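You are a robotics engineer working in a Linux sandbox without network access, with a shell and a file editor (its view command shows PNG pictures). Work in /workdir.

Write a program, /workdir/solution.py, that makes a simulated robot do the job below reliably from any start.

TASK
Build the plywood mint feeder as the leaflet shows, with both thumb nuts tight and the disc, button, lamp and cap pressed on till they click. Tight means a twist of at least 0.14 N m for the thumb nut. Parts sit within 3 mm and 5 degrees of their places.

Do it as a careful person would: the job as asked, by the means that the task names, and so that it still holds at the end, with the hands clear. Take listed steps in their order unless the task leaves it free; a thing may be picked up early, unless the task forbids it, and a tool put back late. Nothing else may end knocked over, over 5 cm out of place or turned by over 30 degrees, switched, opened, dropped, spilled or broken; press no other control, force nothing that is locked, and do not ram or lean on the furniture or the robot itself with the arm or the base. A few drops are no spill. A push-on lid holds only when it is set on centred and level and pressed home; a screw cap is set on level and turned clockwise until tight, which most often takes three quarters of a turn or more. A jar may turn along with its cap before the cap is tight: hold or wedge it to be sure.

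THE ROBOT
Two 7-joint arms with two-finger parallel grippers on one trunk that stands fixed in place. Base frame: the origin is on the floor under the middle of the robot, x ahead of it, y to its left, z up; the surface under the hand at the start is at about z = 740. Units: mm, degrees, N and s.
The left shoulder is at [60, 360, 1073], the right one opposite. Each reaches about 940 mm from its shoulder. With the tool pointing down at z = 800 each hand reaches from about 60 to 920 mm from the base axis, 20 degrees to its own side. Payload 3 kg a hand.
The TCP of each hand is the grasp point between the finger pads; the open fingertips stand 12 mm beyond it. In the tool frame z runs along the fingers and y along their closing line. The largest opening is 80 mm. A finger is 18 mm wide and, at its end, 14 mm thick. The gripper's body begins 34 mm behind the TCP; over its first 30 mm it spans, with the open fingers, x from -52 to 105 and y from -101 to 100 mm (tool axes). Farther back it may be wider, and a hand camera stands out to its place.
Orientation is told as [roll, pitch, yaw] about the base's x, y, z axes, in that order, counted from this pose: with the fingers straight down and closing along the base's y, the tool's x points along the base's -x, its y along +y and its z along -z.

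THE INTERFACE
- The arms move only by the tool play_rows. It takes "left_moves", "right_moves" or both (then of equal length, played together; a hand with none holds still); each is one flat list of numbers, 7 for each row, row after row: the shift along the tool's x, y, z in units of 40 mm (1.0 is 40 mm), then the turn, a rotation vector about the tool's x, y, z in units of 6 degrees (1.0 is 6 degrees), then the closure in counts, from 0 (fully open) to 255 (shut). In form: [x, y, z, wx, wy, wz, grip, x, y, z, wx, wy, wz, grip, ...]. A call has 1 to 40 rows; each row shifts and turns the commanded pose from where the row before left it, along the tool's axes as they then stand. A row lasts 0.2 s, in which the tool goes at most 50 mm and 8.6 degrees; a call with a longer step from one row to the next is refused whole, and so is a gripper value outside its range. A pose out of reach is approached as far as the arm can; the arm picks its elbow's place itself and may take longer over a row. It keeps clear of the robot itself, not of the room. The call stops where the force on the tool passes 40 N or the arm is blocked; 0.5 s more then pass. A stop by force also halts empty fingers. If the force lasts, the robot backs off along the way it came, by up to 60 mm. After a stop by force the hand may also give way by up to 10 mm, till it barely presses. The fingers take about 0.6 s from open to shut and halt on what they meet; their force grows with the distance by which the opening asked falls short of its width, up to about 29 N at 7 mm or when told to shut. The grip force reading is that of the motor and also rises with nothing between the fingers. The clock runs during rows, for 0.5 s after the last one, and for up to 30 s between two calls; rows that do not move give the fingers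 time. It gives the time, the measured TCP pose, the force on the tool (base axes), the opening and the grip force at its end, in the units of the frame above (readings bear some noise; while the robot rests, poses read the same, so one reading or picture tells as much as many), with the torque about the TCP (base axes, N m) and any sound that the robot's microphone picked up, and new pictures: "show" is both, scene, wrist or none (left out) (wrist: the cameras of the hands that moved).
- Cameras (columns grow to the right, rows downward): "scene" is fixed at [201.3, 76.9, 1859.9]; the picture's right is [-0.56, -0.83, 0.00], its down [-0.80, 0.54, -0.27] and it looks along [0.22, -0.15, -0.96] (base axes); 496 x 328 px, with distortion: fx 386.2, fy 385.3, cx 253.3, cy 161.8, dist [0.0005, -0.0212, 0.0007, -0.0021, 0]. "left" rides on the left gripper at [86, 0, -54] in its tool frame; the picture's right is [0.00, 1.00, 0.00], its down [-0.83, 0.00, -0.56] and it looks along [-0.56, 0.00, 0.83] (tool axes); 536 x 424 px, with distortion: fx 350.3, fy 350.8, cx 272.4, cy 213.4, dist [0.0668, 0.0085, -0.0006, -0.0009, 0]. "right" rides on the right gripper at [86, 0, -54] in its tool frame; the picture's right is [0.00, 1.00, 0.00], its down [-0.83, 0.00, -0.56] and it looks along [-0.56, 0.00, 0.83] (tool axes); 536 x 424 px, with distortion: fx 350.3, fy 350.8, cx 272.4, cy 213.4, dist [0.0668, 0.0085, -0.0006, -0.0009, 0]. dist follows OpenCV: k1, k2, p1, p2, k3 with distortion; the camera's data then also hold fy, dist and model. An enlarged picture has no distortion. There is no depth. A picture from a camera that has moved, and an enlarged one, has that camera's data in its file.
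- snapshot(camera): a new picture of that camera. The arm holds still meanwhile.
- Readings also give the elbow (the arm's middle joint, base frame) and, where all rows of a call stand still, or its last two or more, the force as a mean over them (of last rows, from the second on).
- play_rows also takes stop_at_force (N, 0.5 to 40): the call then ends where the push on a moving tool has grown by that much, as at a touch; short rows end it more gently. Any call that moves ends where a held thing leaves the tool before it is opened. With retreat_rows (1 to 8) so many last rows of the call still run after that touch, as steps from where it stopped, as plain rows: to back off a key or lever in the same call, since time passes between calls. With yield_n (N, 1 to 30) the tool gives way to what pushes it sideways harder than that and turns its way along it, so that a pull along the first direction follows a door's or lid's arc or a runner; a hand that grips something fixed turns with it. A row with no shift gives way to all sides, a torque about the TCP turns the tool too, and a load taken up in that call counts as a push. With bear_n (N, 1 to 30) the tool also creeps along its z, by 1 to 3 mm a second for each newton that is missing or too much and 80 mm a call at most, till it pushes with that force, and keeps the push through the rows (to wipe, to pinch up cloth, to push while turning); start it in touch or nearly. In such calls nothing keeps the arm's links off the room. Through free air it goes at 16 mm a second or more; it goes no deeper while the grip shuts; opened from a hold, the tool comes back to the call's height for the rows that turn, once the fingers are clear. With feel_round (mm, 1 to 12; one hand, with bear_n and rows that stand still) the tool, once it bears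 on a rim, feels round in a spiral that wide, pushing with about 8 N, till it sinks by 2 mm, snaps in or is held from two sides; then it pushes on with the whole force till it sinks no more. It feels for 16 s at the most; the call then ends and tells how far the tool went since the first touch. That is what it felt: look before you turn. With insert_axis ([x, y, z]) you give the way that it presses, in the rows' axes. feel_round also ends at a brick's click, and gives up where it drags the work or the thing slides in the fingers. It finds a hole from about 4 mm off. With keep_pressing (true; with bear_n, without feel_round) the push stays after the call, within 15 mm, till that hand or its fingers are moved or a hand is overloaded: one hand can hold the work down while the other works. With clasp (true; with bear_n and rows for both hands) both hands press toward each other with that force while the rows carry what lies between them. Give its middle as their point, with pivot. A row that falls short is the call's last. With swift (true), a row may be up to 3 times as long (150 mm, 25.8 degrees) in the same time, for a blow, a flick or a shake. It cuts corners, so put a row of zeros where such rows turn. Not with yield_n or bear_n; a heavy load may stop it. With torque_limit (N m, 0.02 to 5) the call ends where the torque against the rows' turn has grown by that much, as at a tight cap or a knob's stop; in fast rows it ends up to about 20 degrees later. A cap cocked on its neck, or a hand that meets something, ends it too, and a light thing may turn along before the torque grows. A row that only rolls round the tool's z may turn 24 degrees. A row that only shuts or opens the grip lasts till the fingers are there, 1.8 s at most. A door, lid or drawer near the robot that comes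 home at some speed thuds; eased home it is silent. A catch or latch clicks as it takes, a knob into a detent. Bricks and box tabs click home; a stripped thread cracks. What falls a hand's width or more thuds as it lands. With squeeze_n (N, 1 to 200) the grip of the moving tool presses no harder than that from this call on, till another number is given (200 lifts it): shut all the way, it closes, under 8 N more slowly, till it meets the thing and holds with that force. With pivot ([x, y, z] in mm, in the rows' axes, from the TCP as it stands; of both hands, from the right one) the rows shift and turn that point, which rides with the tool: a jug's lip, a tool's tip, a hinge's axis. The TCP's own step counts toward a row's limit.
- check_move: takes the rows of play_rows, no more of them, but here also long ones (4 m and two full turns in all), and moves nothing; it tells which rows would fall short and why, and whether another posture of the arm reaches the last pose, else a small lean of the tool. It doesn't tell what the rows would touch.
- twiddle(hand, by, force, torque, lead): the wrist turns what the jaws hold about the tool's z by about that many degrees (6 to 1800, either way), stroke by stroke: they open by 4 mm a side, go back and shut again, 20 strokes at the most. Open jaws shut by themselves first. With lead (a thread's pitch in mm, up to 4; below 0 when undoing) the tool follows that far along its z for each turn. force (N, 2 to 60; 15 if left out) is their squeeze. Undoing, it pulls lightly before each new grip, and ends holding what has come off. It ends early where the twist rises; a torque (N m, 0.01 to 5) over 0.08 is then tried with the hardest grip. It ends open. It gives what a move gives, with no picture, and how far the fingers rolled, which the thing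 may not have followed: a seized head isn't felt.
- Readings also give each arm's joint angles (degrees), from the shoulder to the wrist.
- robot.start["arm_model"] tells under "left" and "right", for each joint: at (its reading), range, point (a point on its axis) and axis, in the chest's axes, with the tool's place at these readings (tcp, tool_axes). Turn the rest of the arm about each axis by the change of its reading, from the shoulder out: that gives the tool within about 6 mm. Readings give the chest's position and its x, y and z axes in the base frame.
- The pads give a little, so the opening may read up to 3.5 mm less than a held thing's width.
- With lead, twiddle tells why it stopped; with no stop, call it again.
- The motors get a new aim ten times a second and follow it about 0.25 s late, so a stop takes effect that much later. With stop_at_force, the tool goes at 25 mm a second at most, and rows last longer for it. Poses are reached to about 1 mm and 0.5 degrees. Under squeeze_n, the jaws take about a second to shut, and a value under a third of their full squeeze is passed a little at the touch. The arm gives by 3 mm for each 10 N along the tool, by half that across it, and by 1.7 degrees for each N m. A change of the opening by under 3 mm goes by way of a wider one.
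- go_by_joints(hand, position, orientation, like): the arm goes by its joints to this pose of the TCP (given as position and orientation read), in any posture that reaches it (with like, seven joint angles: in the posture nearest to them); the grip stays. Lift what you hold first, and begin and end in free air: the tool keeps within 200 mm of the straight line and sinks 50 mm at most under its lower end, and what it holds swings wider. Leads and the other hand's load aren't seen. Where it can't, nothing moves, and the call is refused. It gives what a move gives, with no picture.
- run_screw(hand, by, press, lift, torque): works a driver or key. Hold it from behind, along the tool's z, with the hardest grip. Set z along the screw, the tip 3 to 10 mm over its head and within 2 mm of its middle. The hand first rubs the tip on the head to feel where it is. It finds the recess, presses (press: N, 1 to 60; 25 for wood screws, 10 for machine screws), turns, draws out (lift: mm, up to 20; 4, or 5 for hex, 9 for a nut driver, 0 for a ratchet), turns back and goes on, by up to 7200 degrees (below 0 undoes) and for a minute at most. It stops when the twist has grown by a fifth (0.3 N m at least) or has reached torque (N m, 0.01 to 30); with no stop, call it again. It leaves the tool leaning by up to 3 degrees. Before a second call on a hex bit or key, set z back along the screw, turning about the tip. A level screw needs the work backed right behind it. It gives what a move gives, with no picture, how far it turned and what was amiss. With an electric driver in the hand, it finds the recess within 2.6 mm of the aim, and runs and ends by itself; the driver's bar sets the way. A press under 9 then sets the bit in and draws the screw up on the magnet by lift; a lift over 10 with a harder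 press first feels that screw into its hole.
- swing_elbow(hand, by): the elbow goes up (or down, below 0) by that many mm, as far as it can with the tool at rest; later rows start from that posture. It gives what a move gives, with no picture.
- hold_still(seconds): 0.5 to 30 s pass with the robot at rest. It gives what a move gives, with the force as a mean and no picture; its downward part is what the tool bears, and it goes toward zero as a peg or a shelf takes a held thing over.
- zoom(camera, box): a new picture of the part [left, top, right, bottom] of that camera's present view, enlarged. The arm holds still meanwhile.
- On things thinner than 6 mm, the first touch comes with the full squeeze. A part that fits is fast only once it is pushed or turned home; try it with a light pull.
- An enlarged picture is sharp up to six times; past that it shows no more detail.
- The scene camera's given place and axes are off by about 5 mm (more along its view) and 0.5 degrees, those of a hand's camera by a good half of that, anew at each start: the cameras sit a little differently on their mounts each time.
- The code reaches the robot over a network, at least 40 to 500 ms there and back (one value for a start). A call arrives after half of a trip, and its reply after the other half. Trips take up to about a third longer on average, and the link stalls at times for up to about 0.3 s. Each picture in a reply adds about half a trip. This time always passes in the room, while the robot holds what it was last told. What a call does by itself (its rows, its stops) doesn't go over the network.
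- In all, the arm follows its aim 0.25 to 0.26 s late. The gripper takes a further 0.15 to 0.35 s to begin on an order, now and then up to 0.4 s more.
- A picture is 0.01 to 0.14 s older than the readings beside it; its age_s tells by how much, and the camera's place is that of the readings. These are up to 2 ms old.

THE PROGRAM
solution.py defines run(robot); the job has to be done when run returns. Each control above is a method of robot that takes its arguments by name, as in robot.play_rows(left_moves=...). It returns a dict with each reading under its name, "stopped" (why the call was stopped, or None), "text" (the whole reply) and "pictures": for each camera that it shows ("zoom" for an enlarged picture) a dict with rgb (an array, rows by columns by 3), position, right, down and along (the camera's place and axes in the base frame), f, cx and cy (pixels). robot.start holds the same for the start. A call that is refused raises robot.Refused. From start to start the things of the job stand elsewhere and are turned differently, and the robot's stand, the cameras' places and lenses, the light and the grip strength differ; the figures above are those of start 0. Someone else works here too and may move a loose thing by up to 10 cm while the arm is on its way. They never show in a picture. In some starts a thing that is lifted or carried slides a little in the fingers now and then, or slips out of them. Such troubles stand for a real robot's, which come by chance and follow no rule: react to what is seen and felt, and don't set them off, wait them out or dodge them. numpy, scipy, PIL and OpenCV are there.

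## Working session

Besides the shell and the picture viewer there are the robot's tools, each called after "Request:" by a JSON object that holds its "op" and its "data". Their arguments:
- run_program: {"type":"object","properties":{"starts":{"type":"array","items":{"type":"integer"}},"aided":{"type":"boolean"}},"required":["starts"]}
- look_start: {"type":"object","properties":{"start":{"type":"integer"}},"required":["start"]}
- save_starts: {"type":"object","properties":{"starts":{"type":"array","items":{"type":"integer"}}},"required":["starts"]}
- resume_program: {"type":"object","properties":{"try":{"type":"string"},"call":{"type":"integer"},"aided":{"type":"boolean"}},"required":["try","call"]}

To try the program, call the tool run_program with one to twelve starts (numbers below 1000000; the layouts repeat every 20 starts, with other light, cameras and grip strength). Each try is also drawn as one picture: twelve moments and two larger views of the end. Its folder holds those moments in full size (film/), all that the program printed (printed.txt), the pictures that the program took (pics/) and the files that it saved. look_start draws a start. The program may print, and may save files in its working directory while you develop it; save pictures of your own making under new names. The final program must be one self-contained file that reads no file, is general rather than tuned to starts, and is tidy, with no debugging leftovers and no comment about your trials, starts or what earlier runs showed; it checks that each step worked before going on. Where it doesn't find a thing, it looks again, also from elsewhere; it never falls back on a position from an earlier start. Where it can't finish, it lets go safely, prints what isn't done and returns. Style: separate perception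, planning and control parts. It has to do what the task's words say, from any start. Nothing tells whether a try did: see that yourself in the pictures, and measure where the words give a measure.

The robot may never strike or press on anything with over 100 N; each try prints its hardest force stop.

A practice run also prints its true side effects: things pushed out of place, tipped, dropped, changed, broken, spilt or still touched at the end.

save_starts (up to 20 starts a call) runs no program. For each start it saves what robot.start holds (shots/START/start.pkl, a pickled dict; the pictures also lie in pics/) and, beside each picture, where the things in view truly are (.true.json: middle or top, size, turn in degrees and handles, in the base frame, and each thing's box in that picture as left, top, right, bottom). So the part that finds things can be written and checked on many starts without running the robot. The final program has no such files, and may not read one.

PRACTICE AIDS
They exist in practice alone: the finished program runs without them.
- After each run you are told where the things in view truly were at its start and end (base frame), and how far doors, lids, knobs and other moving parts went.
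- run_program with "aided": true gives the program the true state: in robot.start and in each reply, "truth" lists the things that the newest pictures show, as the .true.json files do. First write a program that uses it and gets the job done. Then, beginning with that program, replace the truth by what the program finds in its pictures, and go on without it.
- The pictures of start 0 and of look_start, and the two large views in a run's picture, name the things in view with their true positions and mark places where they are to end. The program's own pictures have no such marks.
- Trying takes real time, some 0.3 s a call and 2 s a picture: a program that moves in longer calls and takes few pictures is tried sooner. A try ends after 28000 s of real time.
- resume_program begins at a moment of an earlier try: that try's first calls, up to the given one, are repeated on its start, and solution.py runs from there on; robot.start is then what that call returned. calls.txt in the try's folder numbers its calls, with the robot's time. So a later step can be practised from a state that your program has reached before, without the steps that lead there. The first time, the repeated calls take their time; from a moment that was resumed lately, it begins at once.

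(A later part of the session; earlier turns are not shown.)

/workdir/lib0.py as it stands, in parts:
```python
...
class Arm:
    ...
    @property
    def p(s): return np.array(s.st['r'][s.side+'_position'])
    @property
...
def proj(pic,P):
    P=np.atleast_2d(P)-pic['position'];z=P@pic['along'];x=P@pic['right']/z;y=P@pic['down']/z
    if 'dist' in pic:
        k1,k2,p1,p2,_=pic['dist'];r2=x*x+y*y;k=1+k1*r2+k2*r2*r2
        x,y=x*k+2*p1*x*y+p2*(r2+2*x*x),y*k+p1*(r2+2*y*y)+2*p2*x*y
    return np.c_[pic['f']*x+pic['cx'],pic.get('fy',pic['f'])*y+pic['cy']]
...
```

View /workdir/v/a.png

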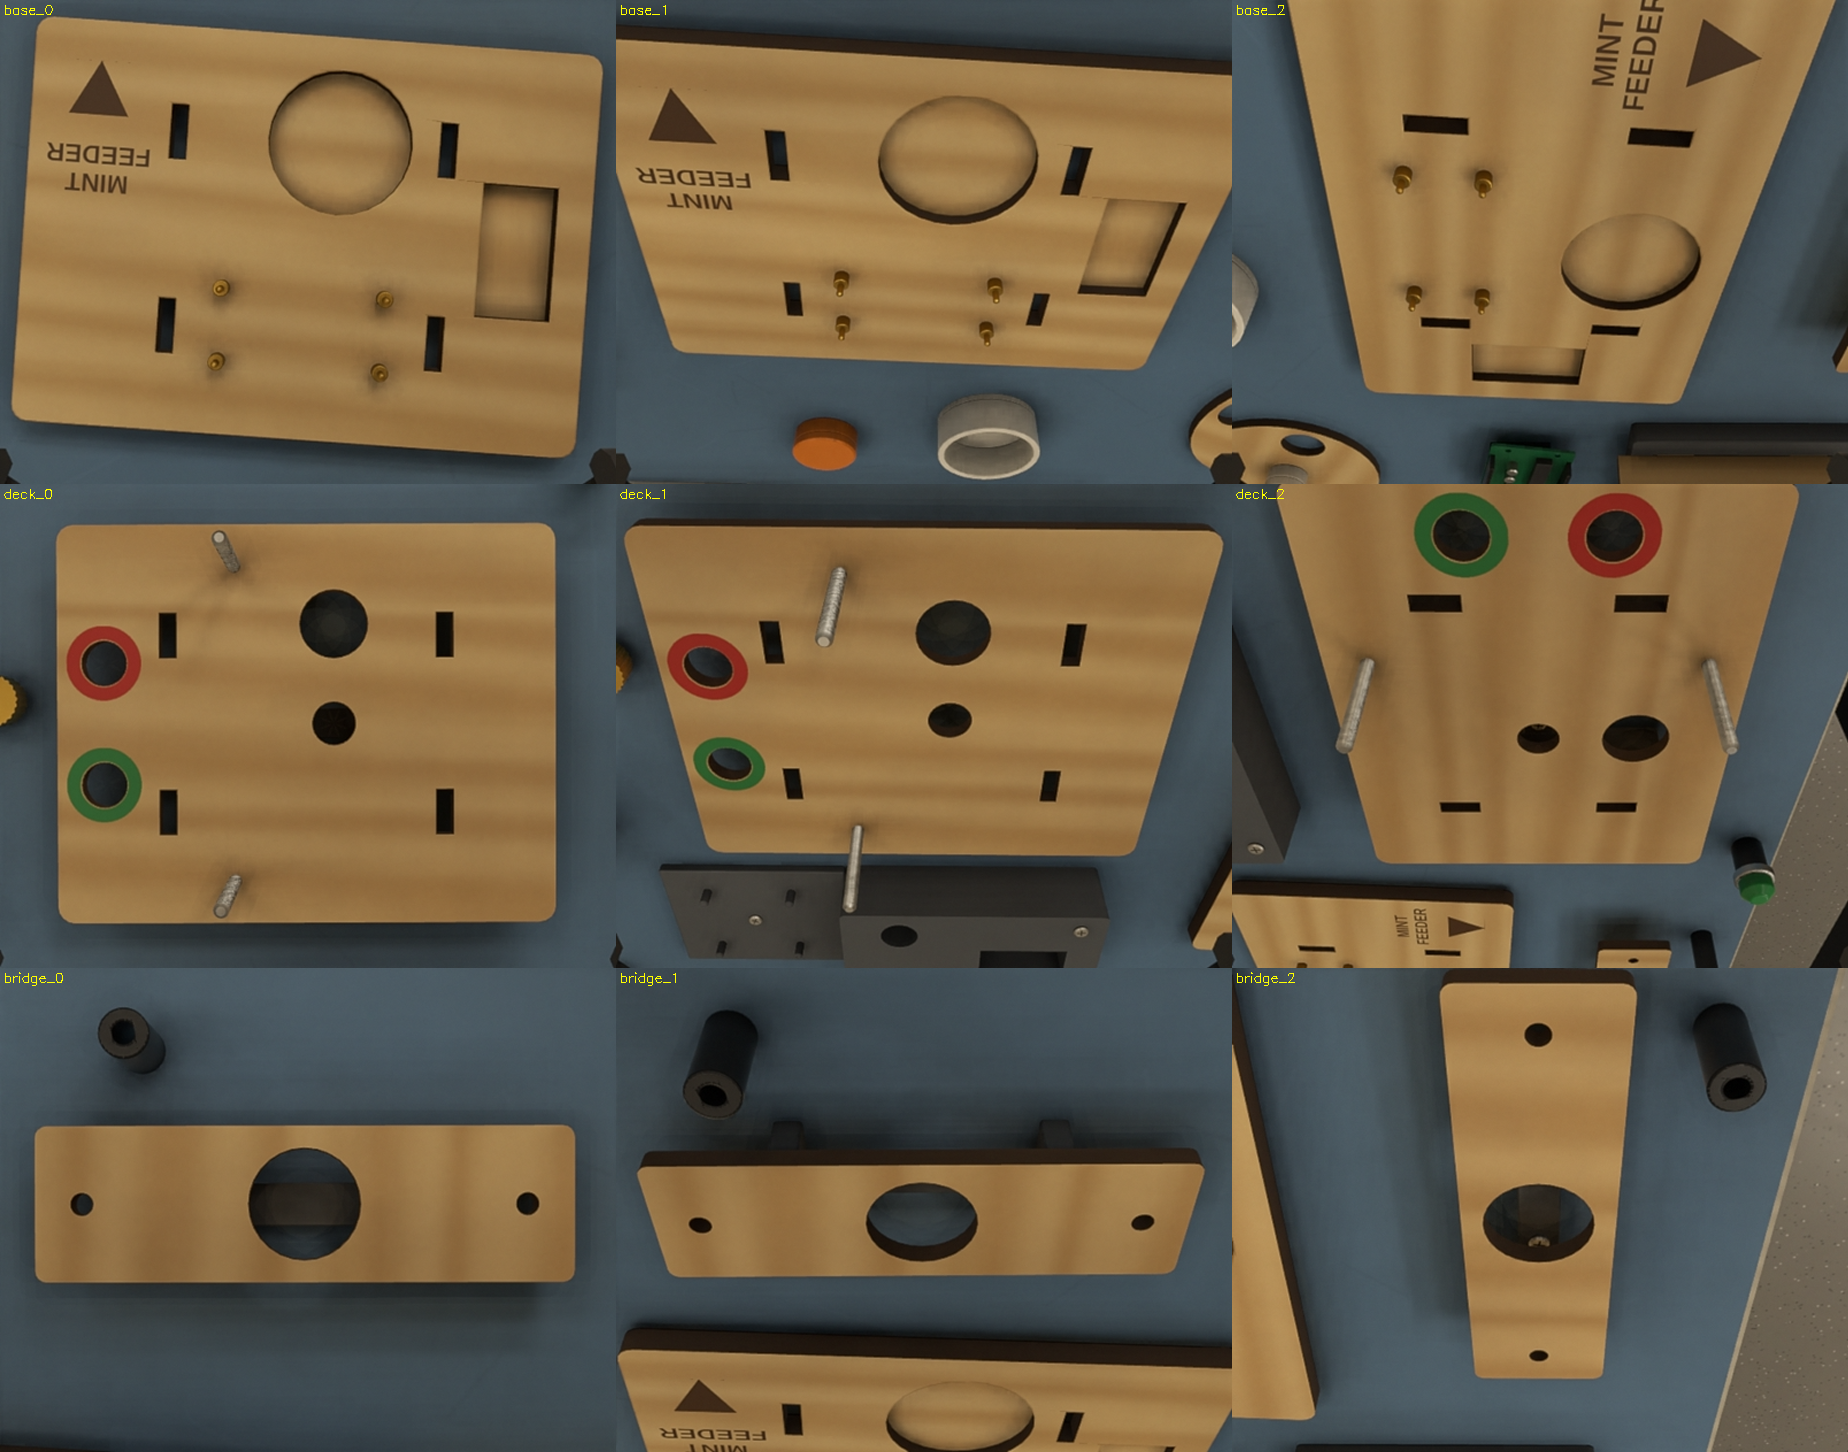

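View /workdir/v/b.png

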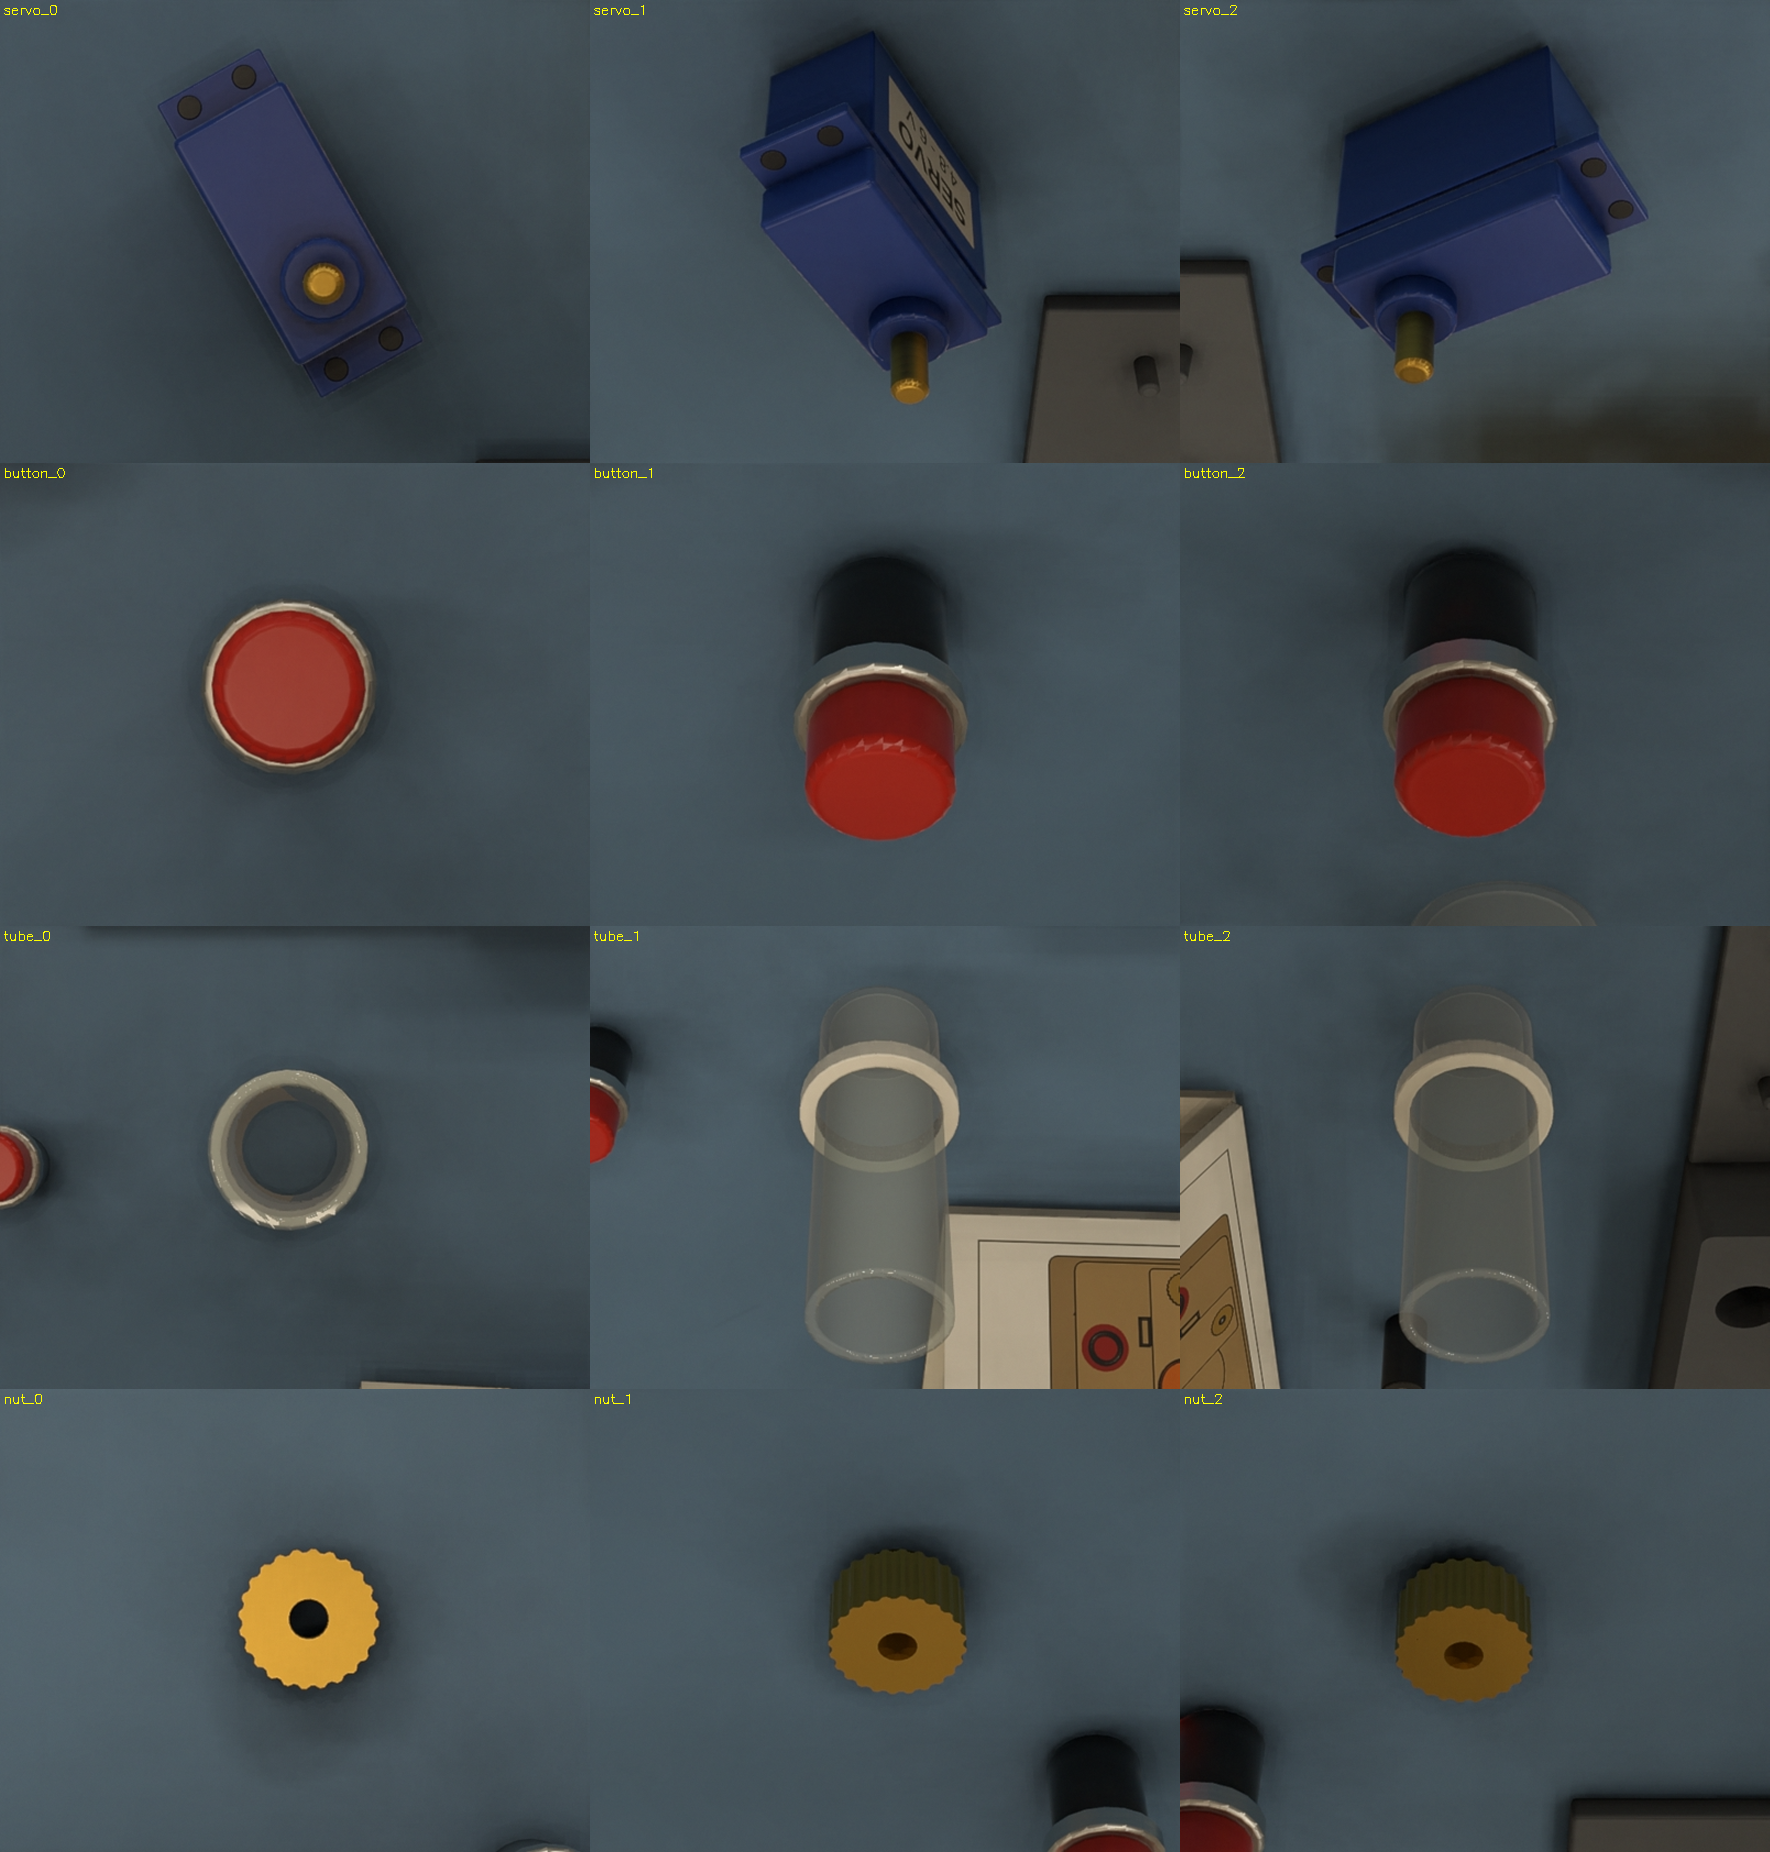

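View /workdir/v/c.png

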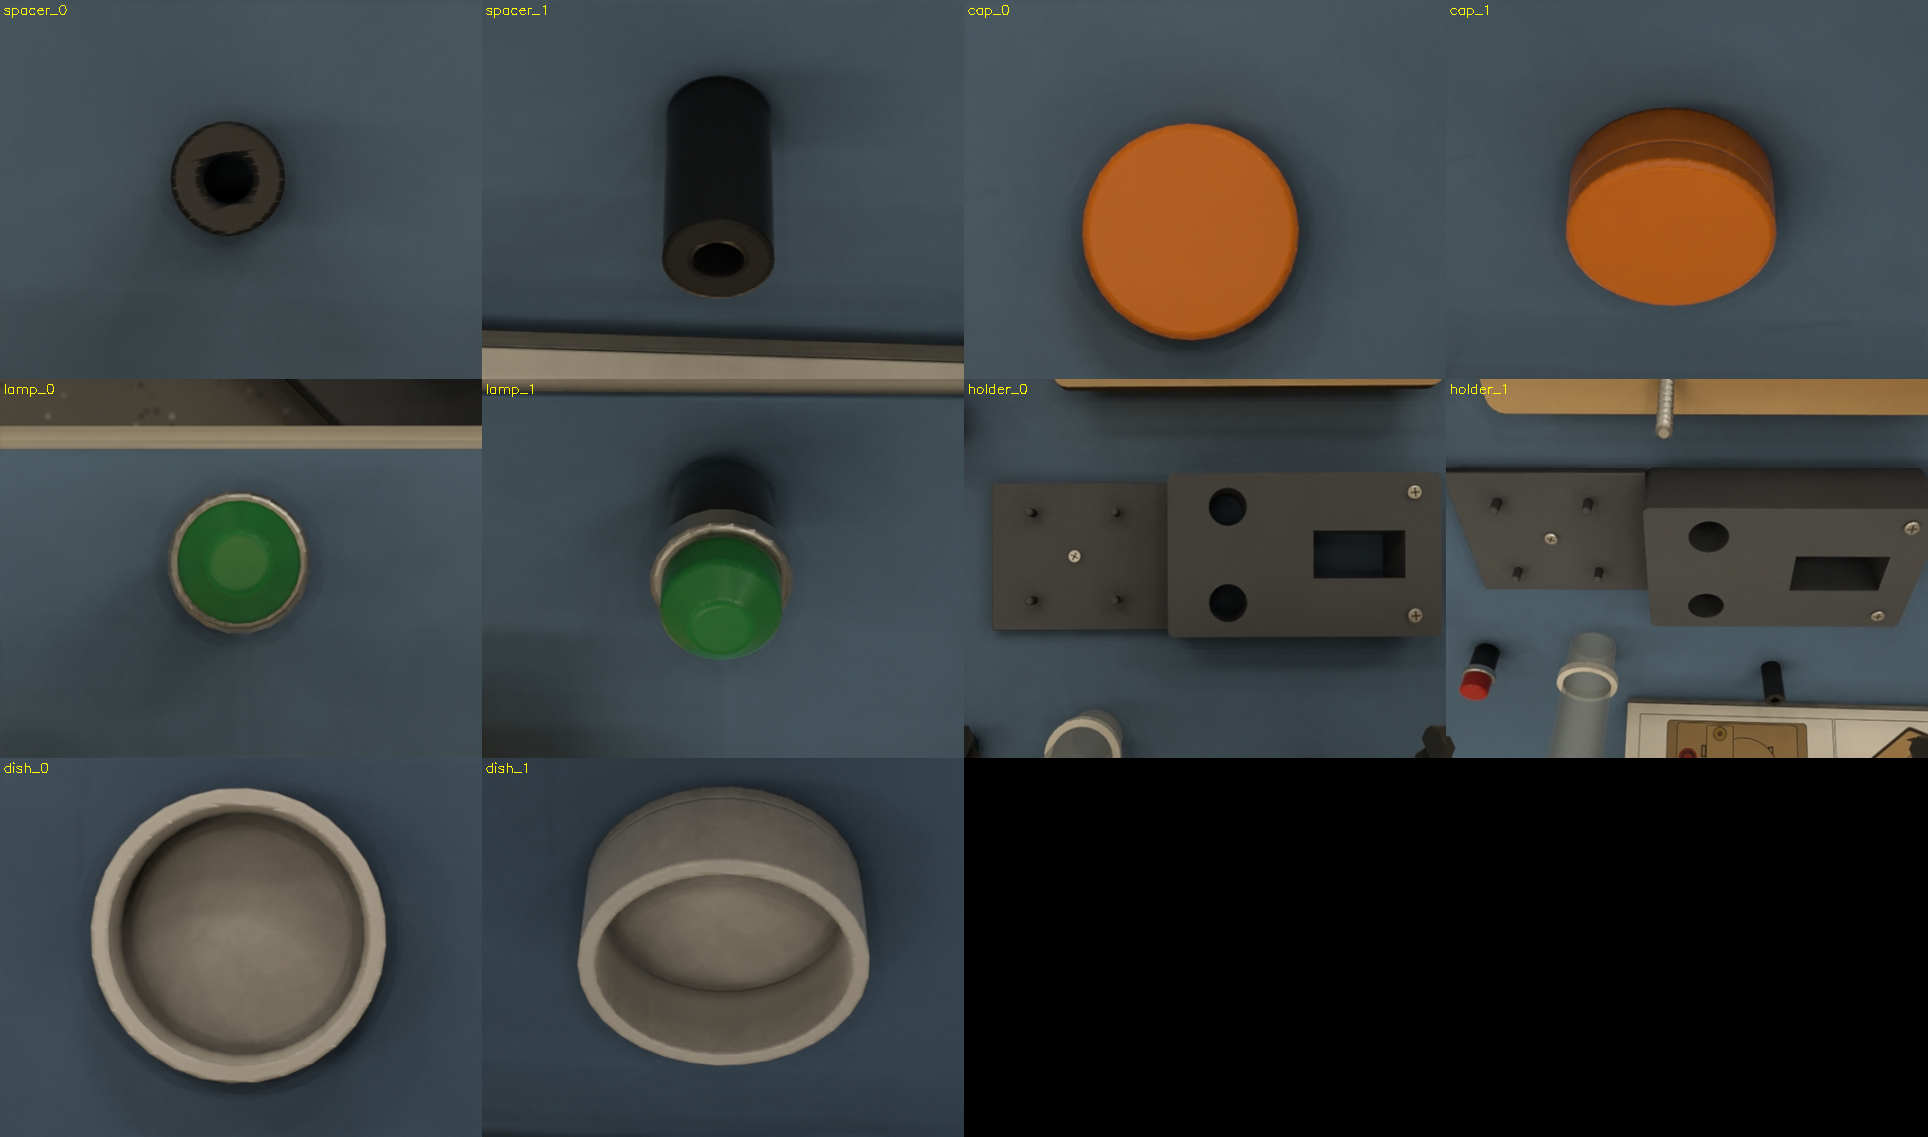

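View /workdir/v/d.png

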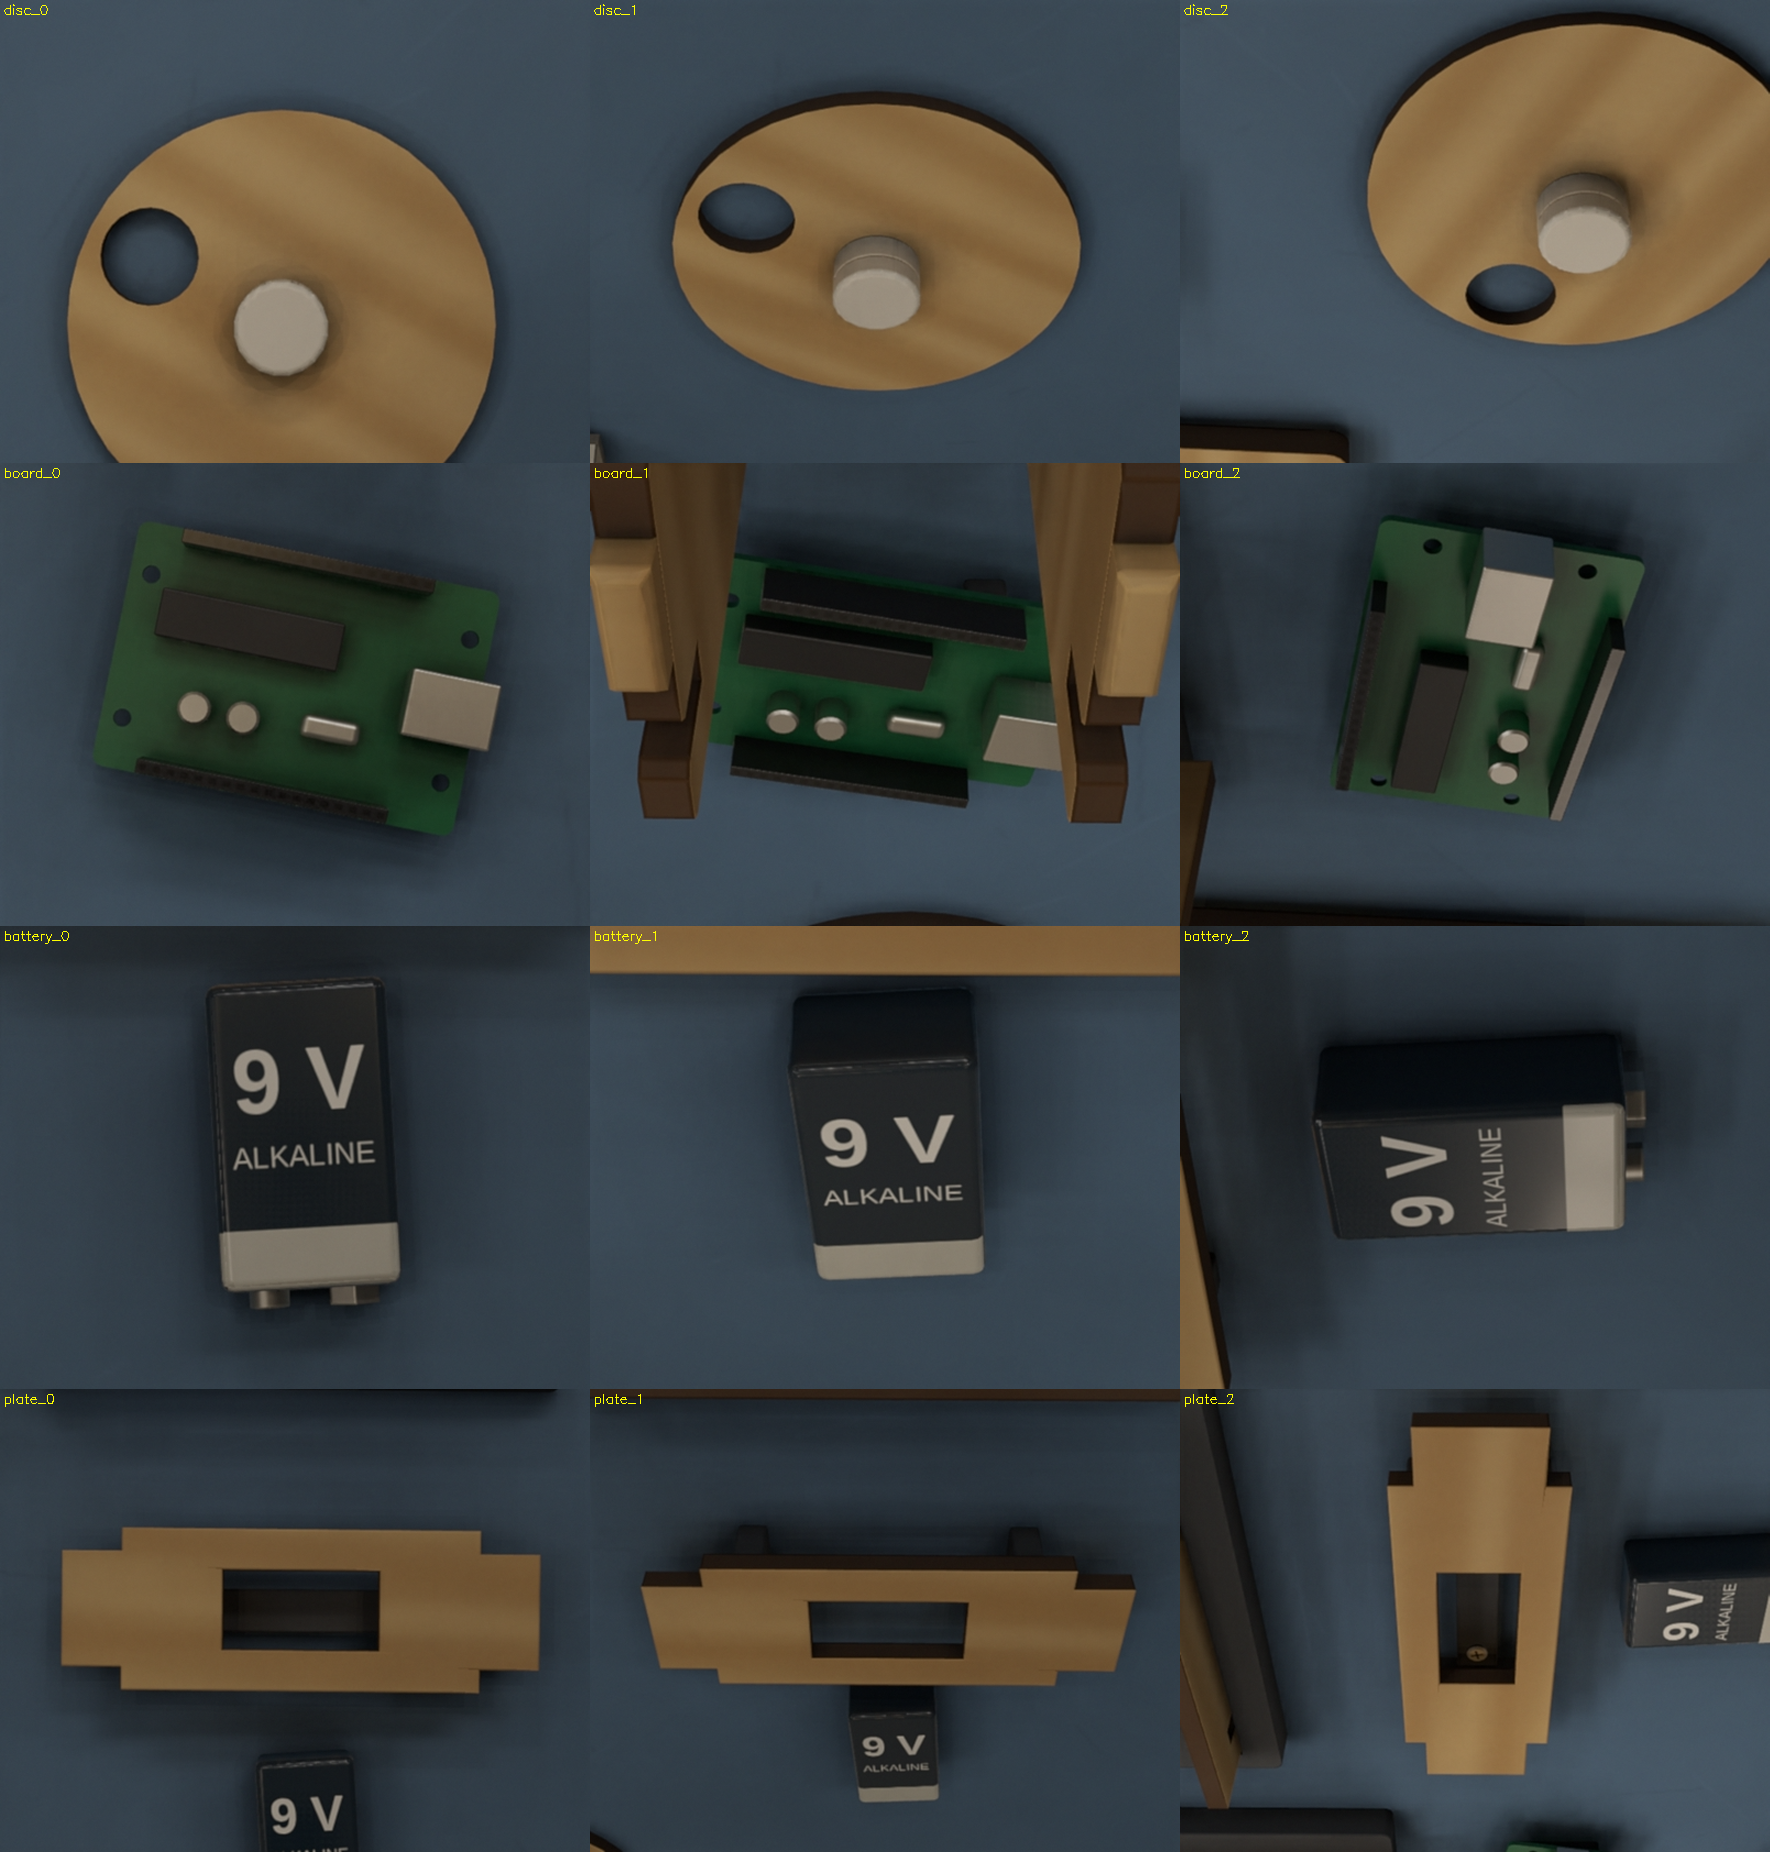

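View /workdir/v/e.png

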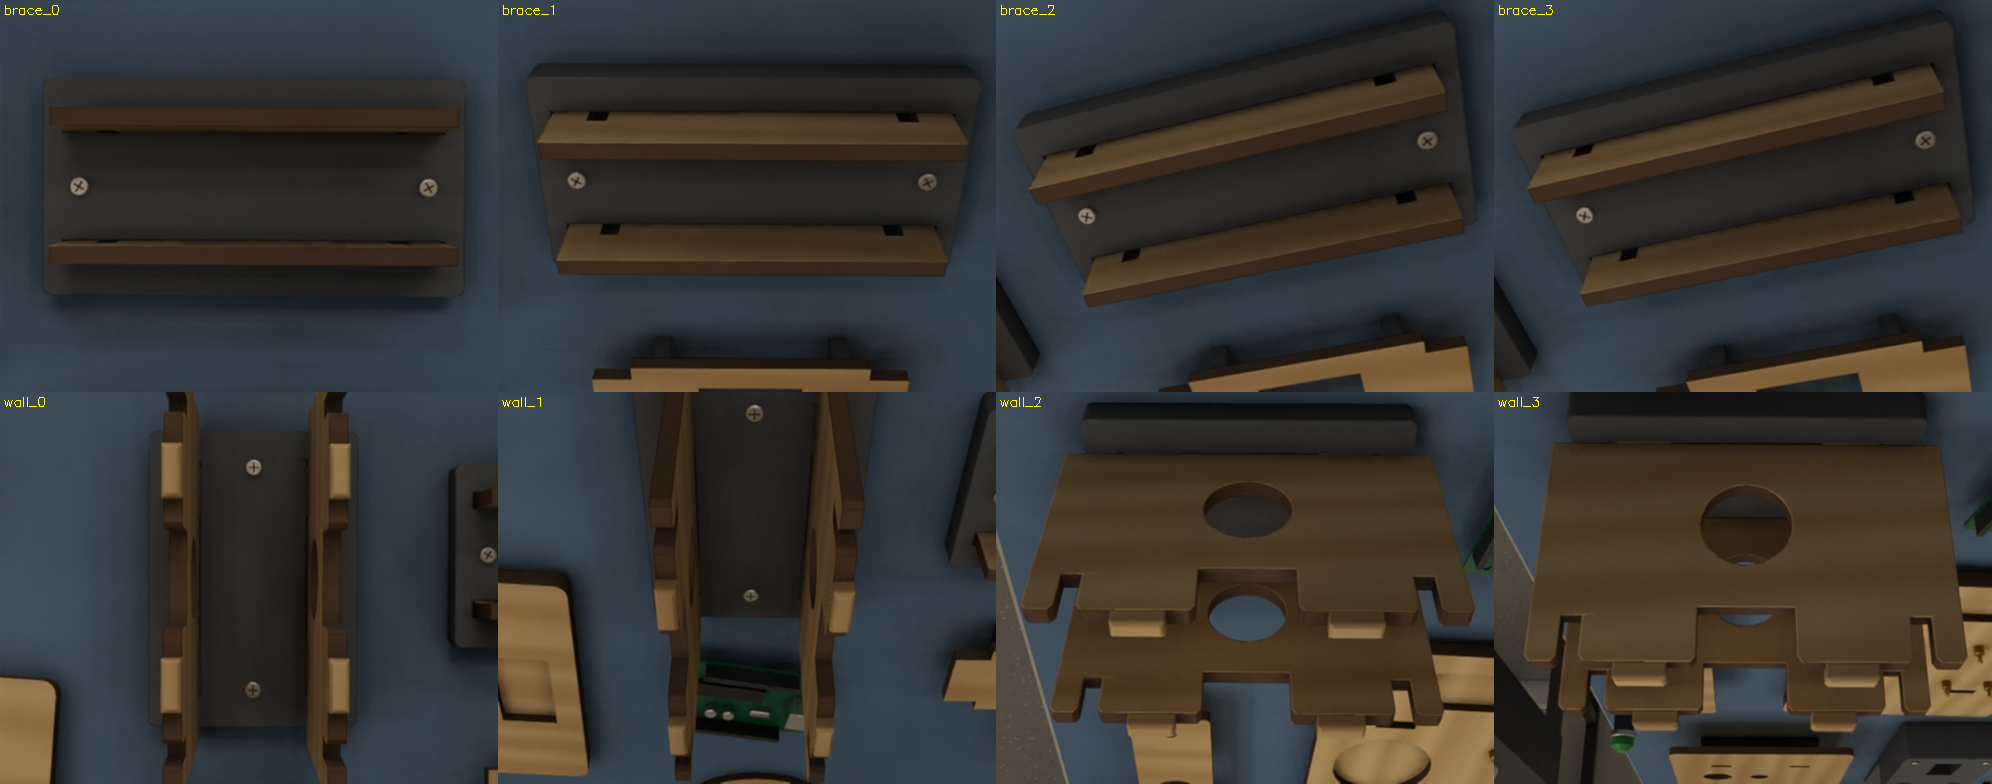

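```bash
cd /workdir; cat > meas.py <<'E'
import pickle,numpy as np,cv2
from lib0 import proj
def load(f): return pickle.load(open(f,'rb'))
def Rz(a):
    a=np.radians(a);return np.array([[np.cos(a),-np.sin(a),0],[np.sin(a),np.cos(a),0],[0,0,1]])
def rect(pic,O,ex,ey,xr,yr,s=5,grid=10,gain=1.3):
    xs=np.arange(xr[0],xr[1],1/s);ys=np.arange(yr[1],yr[0],-1/s)
    X,Y=np.meshgrid(xs,ys);P=np.array(O)+X.reshape(-1,1)*ex+Y.reshape(-1,1)*ey
    uv=proj(pic,P).astype(np.float32).reshape(X.shape+(2,))
    im=cv2.remap(pic['rgb'],uv[...,0],uv[...,1],cv2.INTER_CUBIC)[:,:,::-1].copy()
    im=np.clip(im*gain,0,255).astype(np.uint8)
    if grid:
        ov=im.copy()
        for x in np.arange(np.ceil(xr[0]/grid)*grid,xr[1],grid):
            c=int(round((x-xr[0])*s));cv2.line(ov,(c,0),(c,im.shape[0]),(255,255,0),1);cv2.putText(im,'%g'%x,(c+1,10),0,0.35,(0,255,255));cv2.putText(ov,'%g'%x,(c+1,10),0,0.35,(0,255,255))
        for y in np.arange(np.ceil(yr[0]/grid)*grid,yr[1],grid):
            c=int(round((yr[1]-y)*s));cv2.line(ov,(0,c),(im.shape[1],c),(255,255,0),1);cv2.putText(im,'%g'%y,(0,c-1),0,0.35,(0,255,255));cv2.putText(ov,'%g'%y,(0,c-1),0,0.35,(0,255,255))
        im=cv2.addWeighted(im,.65,ov,.35,0)
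    return im
def back(pic,uv,z):
    uv=np.atleast_2d(uv).astype(float)
    d=np.outer((uv[:,0]-pic['cx'])/pic['f'],pic['right'])+np.outer((uv[:,1]-pic['cy'])/pic['f'],pic['down'])+pic['along']
    return pic['position']+d*((z-pic['position'][2])/d[:,2:3])
def tri(obs):
    A=np.zeros((3,3));b=np.zeros(3);L=[]
    for pic,uv in obs:
        d=(uv[0]-pic['cx'])/pic['f']*pic['right']+(uv[1]-pic['cy'])/pic['f']*pic['down']+pic['along'];d/=np.linalg.norm(d)
        M=np.eye(3)-np.outer(d,d);A+=M;b+=M@pic['position'];L.append((M,pic['position']))
    X=np.linalg.solve(A,b);return X,[round(float(np.linalg.norm(M@(X-p))),2) for M,p in L]
def holes(pic,O,yaw,xr,yr,thr=35,s=10):
    R=Rz(yaw);im=rect(pic,O,R[:,0],R[:,1],xr,yr,s,0,1).astype(float)
    w=im[...,2]-im[...,0];m=(w>thr).astype(np.uint8)
    cs,h=cv2.findContours(m,cv2.RETR_CCOMP,cv2.CHAIN_APPROX_NONE)
    for c in cs:
        if cv2.contourArea(c)<4*s*s: continue
        (x,y),(a,b),t=cv2.minAreaRect(c)
        print('c %.2f %.2f size %.2f %.2f ang %.2f fill %.2f'%(x/s+xr[0],yr[1]-y/s,a/s,b/s,t,cv2.contourArea(c)/a/b))
E
python3 - <<'E'
from meas import *
d='runs/005_start0/'
print('base')
for z in (750,752):
  for k in range(3):
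    print(z,k);holes(load(d+f'base_{k}.pkl'),[480,-39,z],-94,(-115,115),(-85,85),42)
print('deck')
for k in range(2):
    print(k);holes(load(d+f'deck_{k}.pkl'),[385,-290,768],-90,(-100,100),(-85,85),42)
print('bridge')
for k in range(3):
    print(k);holes(load(d+f'bridge_{k}.pkl'),[332,-40,762],0,(-30,30),(-85,85),42)
print('plate')
for k in range(3):
    print(k);holes(load(d+f'plate_{k}.pkl'),[460,305,762],-90,(-70,70),(-30,30),42)
print('disc')
for k in range(2):
    print(k);holes(load(d+f'disc_{k}.pkl'),[622,158,746],0,(-60,60),(-60,60),38)
E
```

```text
base
750 0
c 1.31 -0.64 size 156.55 219.11 ang 89.85 fill 1.00
c 87.57 -48.04 size 21.17 17.97 ang 61.03 fill 0.53
c -11.35 -54.88 size 52.93 21.72 ang 7.45 fill 0.12
c -50.75 -38.30 size 6.70 21.20 ang 0.00 fill 0.97
c 53.45 -37.95 size 6.70 21.30 ang 0.00 fill 0.96
c -70.29 -24.85 size 4.07 8.96 ang 85.91 fill 0.58
c -87.69 -0.81 size 51.62 14.48 ang 88.96 fill 0.19
c -50.90 36.60 size 6.80 21.20 ang 0.00 fill 0.95
c 53.19 36.99 size 21.22 6.76 ang 89.59 fill 0.97
750 1
c 1.19 -0.02 size 155.91 218.43 ang 89.79 fill 0.97
c 82.22 -46.87 size 17.87 20.93 ang 28.30 fill 0.53
c -50.60 -37.40 size 6.60 21.00 ang 0.00 fill 0.97
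c 53.25 -37.10 size 6.70 21.00 ang 0.00 fill 0.96
c -11.42 -25.03 size 29.63 54.97 ang 78.82 fill 0.15
c -79.85 -0.17 size 51.00 28.60 ang 89.88 fill 0.18
c -50.75 37.05 size 20.55 6.47 ang 89.33 fill 0.95
c 52.95 37.55 size 6.50 20.70 ang 0.00 fill 0.97
750 2
c -1.60 1.76 size 155.91 210.37 ang 89.84 fill 0.97
c 81.68 -45.45 size 18.68 21.98 ang 28.66 fill 0.52
c -50.05 -35.65 size 6.10 20.90 ang -0.00 fill 0.96
c 53.30 -35.50 size 6.60 21.20 ang 0.00 fill 0.97
c -19.48 -39.63 size 54.85 31.44 ang 69.71 fill 0.22
c -79.60 1.50 size 26.80 51.20 ang 0.00 fill 0.29
c -50.25 38.95 size 6.10 20.90 ang 0.00 fill 0.95
c 53.10 39.25 size 21.13 6.50 ang 89.65 fill 0.96
752 0
c 1.32 -0.65 size 155.34 217.40 ang 89.85 fill 1.00
c 84.35 -51.70 size 20.10 18.60 ang 0.00 fill 0.53
c -11.27 -54.47 size 52.51 21.51 ang 7.54 fill 0.12
c -50.35 -38.05 size 6.70 21.10 ang 0.00 fill 0.96
c 53.07 -37.70 size 21.21 6.65 ang 89.60 fill 0.96
c -69.70 -24.45 size 8.80 4.10 ang 0.00 fill 0.58
c -86.68 -0.88 size 51.21 14.20 ang 89.81 fill 0.19
c -50.50 36.30 size 6.60 21.00 ang 0.00 fill 0.98
c 52.85 36.70 size 6.70 21.00 ang 0.00 fill 0.97
752 1
c 1.24 -1.94 size 154.26 216.13 ang 89.79 fill 0.97
c 81.46 -48.25 size 17.66 20.71 ang 28.44 fill 0.53
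c -49.95 -38.90 size 6.50 20.80 ang -0.00 fill 0.97
c 52.80 -38.60 size 6.60 20.80 ang 0.00 fill 0.97
c -11.11 -26.71 size 29.38 54.38 ang 79.05 fill 0.15
c -78.90 -2.10 size 28.20 50.60 ang 0.00 fill 0.18
c -50.09 34.75 size 20.35 6.38 ang 89.36 fill 0.95
c 52.55 35.20 size 6.50 20.60 ang 0.00 fill 0.95
752 2
c 0.46 1.92 size 154.27 208.17 ang 89.88 fill 0.97
c 85.45 -49.00 size 20.90 19.20 ang 0.00 fill 0.52
c -47.55 -35.15 size 6.10 20.70 ang 0.00 fill 0.95
c 54.65 -35.00 size 6.50 21.00 ang 0.00 fill 0.97
c -17.26 -39.02 size 54.27 31.18 ang 69.87 fill 0.22
c -76.75 1.60 size 26.50 50.60 ang 0.00 fill 0.29
c -47.75 38.65 size 6.10 20.70 ang 0.00 fill 0.94
c 54.47 38.96 size 20.91 6.44 ang 89.64 fill 0.96
deck
0
c 1.31 -0.28 size 186.42 149.11 ang 0.07 fill 1.00
c 30.89 -64.58 size 16.77 5.72 ang 63.43 fill 0.84
c 52.95 -33.45 size 6.50 16.90 ang 0.00 fill 0.97
c -50.50 -33.30 size 6.40 16.80 ang 0.00 fill 0.97
c -9.15 -37.45 size 25.31 25.17 ang 45.00 fill 0.79
c 76.70 -23.15 size 16.48 16.48 ang 45.00 fill 0.79
c -9.07 -0.33 size 16.05 15.98 ang 45.00 fill 0.79
c 76.95 22.30 size 27.90 27.80 ang 0.00 fill 0.79
c 52.95 32.70 size 6.50 16.80 ang 0.00 fill 0.98
c -50.40 32.85 size 6.60 16.90 ang 0.00 fill 0.98
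c 31.06 64.14 size 5.72 17.53 ang 25.38 fill 0.87
1
c 82.64 25.79 size 11.51 2.67 ang 55.47 fill 0.18
c 1.15 -1.25 size 185.64 148.50 ang 0.12 fill 0.99
c 31.04 -47.74 size 6.01 29.94 ang 16.91 fill 0.86
c 52.60 -34.15 size 6.60 16.70 ang 0.00 fill 0.96
c -9.25 -38.20 size 25.10 25.10 ang 45.00 fill 0.79
c -50.45 -33.90 size 6.50 16.60 ang 0.00 fill 0.96
c 76.35 -23.85 size 16.55 16.26 ang 45.00 fill 0.78
c -9.17 -1.12 size 15.63 15.70 ang 45.00 fill 0.79
c 76.50 21.70 size 27.60 27.60 ang 0.00 fill 0.79
c 52.65 31.70 size 6.50 16.40 ang 0.00 fill 0.96
c -50.30 31.90 size 6.40 16.40 ang 0.00 fill 0.97
bridge
0
c -0.37 -1.05 size 41.70 143.69 ang 0.10 fill 0.99
c -0.50 -60.30 size 6.00 6.00 ang 0.00 fill 0.79
c -0.40 -1.05 size 29.91 29.77 ang 45.00 fill 0.79
c -0.25 58.25 size 5.90 5.90 ang 0.00 fill 0.79
1
c -1.53 -0.91 size 41.55 142.61 ang 0.05 fill 0.99
c -1.42 -59.83 size 5.66 5.73 ang 45.00 fill 0.79
c -1.45 -0.90 size 29.49 29.49 ang 45.00 fill 0.78
c -1.22 58.02 size 5.73 5.66 ang 45.00 fill 0.78
2
c 1.84 3.38 size 4.90 1.94 ang 1.33 fill 0.43
c 2.00 -3.47 size 41.41 141.91 ang 0.09 fill 0.99
c 1.90 -61.85 size 5.73 5.73 ang 45.00 fill 0.78
c 1.98 -3.36 size 29.31 29.06 ang 5.71 fill 0.79
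c 2.10 55.15 size 5.16 5.30 ang 45.00 fill 0.79
plate
0
c -1.39 -2.84 size 125.53 42.36 ang 0.34 fill 0.92
c -1.43 -2.86 size 41.96 21.74 ang 0.31 fill 0.99
1
c -1.37 -3.92 size 124.18 42.20 ang 0.48 fill 0.92
c -1.36 -3.96 size 41.50 21.51 ang 0.56 fill 0.98
2
c -4.01 1.06 size 124.91 42.18 ang 0.32 fill 0.92
c -3.99 0.98 size 41.31 21.32 ang 0.51 fill 0.98
disc
0
c -8.32 -0.09 size 86.56 104.81 ang 0.09 fill 0.84
c -15.85 -32.35 size 24.04 24.04 ang 45.00 fill 0.79
c 1.97 -0.05 size 24.16 24.29 ang 61.11 fill 0.78
1
c -1.19 -0.16 size 103.65 103.62 ang 4.76 fill 0.79
c -17.75 -32.15 size 23.76 23.76 ang 45.00 fill 0.78
c 5.85 -0.40 size 35.90 23.20 ang 0.00 fill 0.84
```

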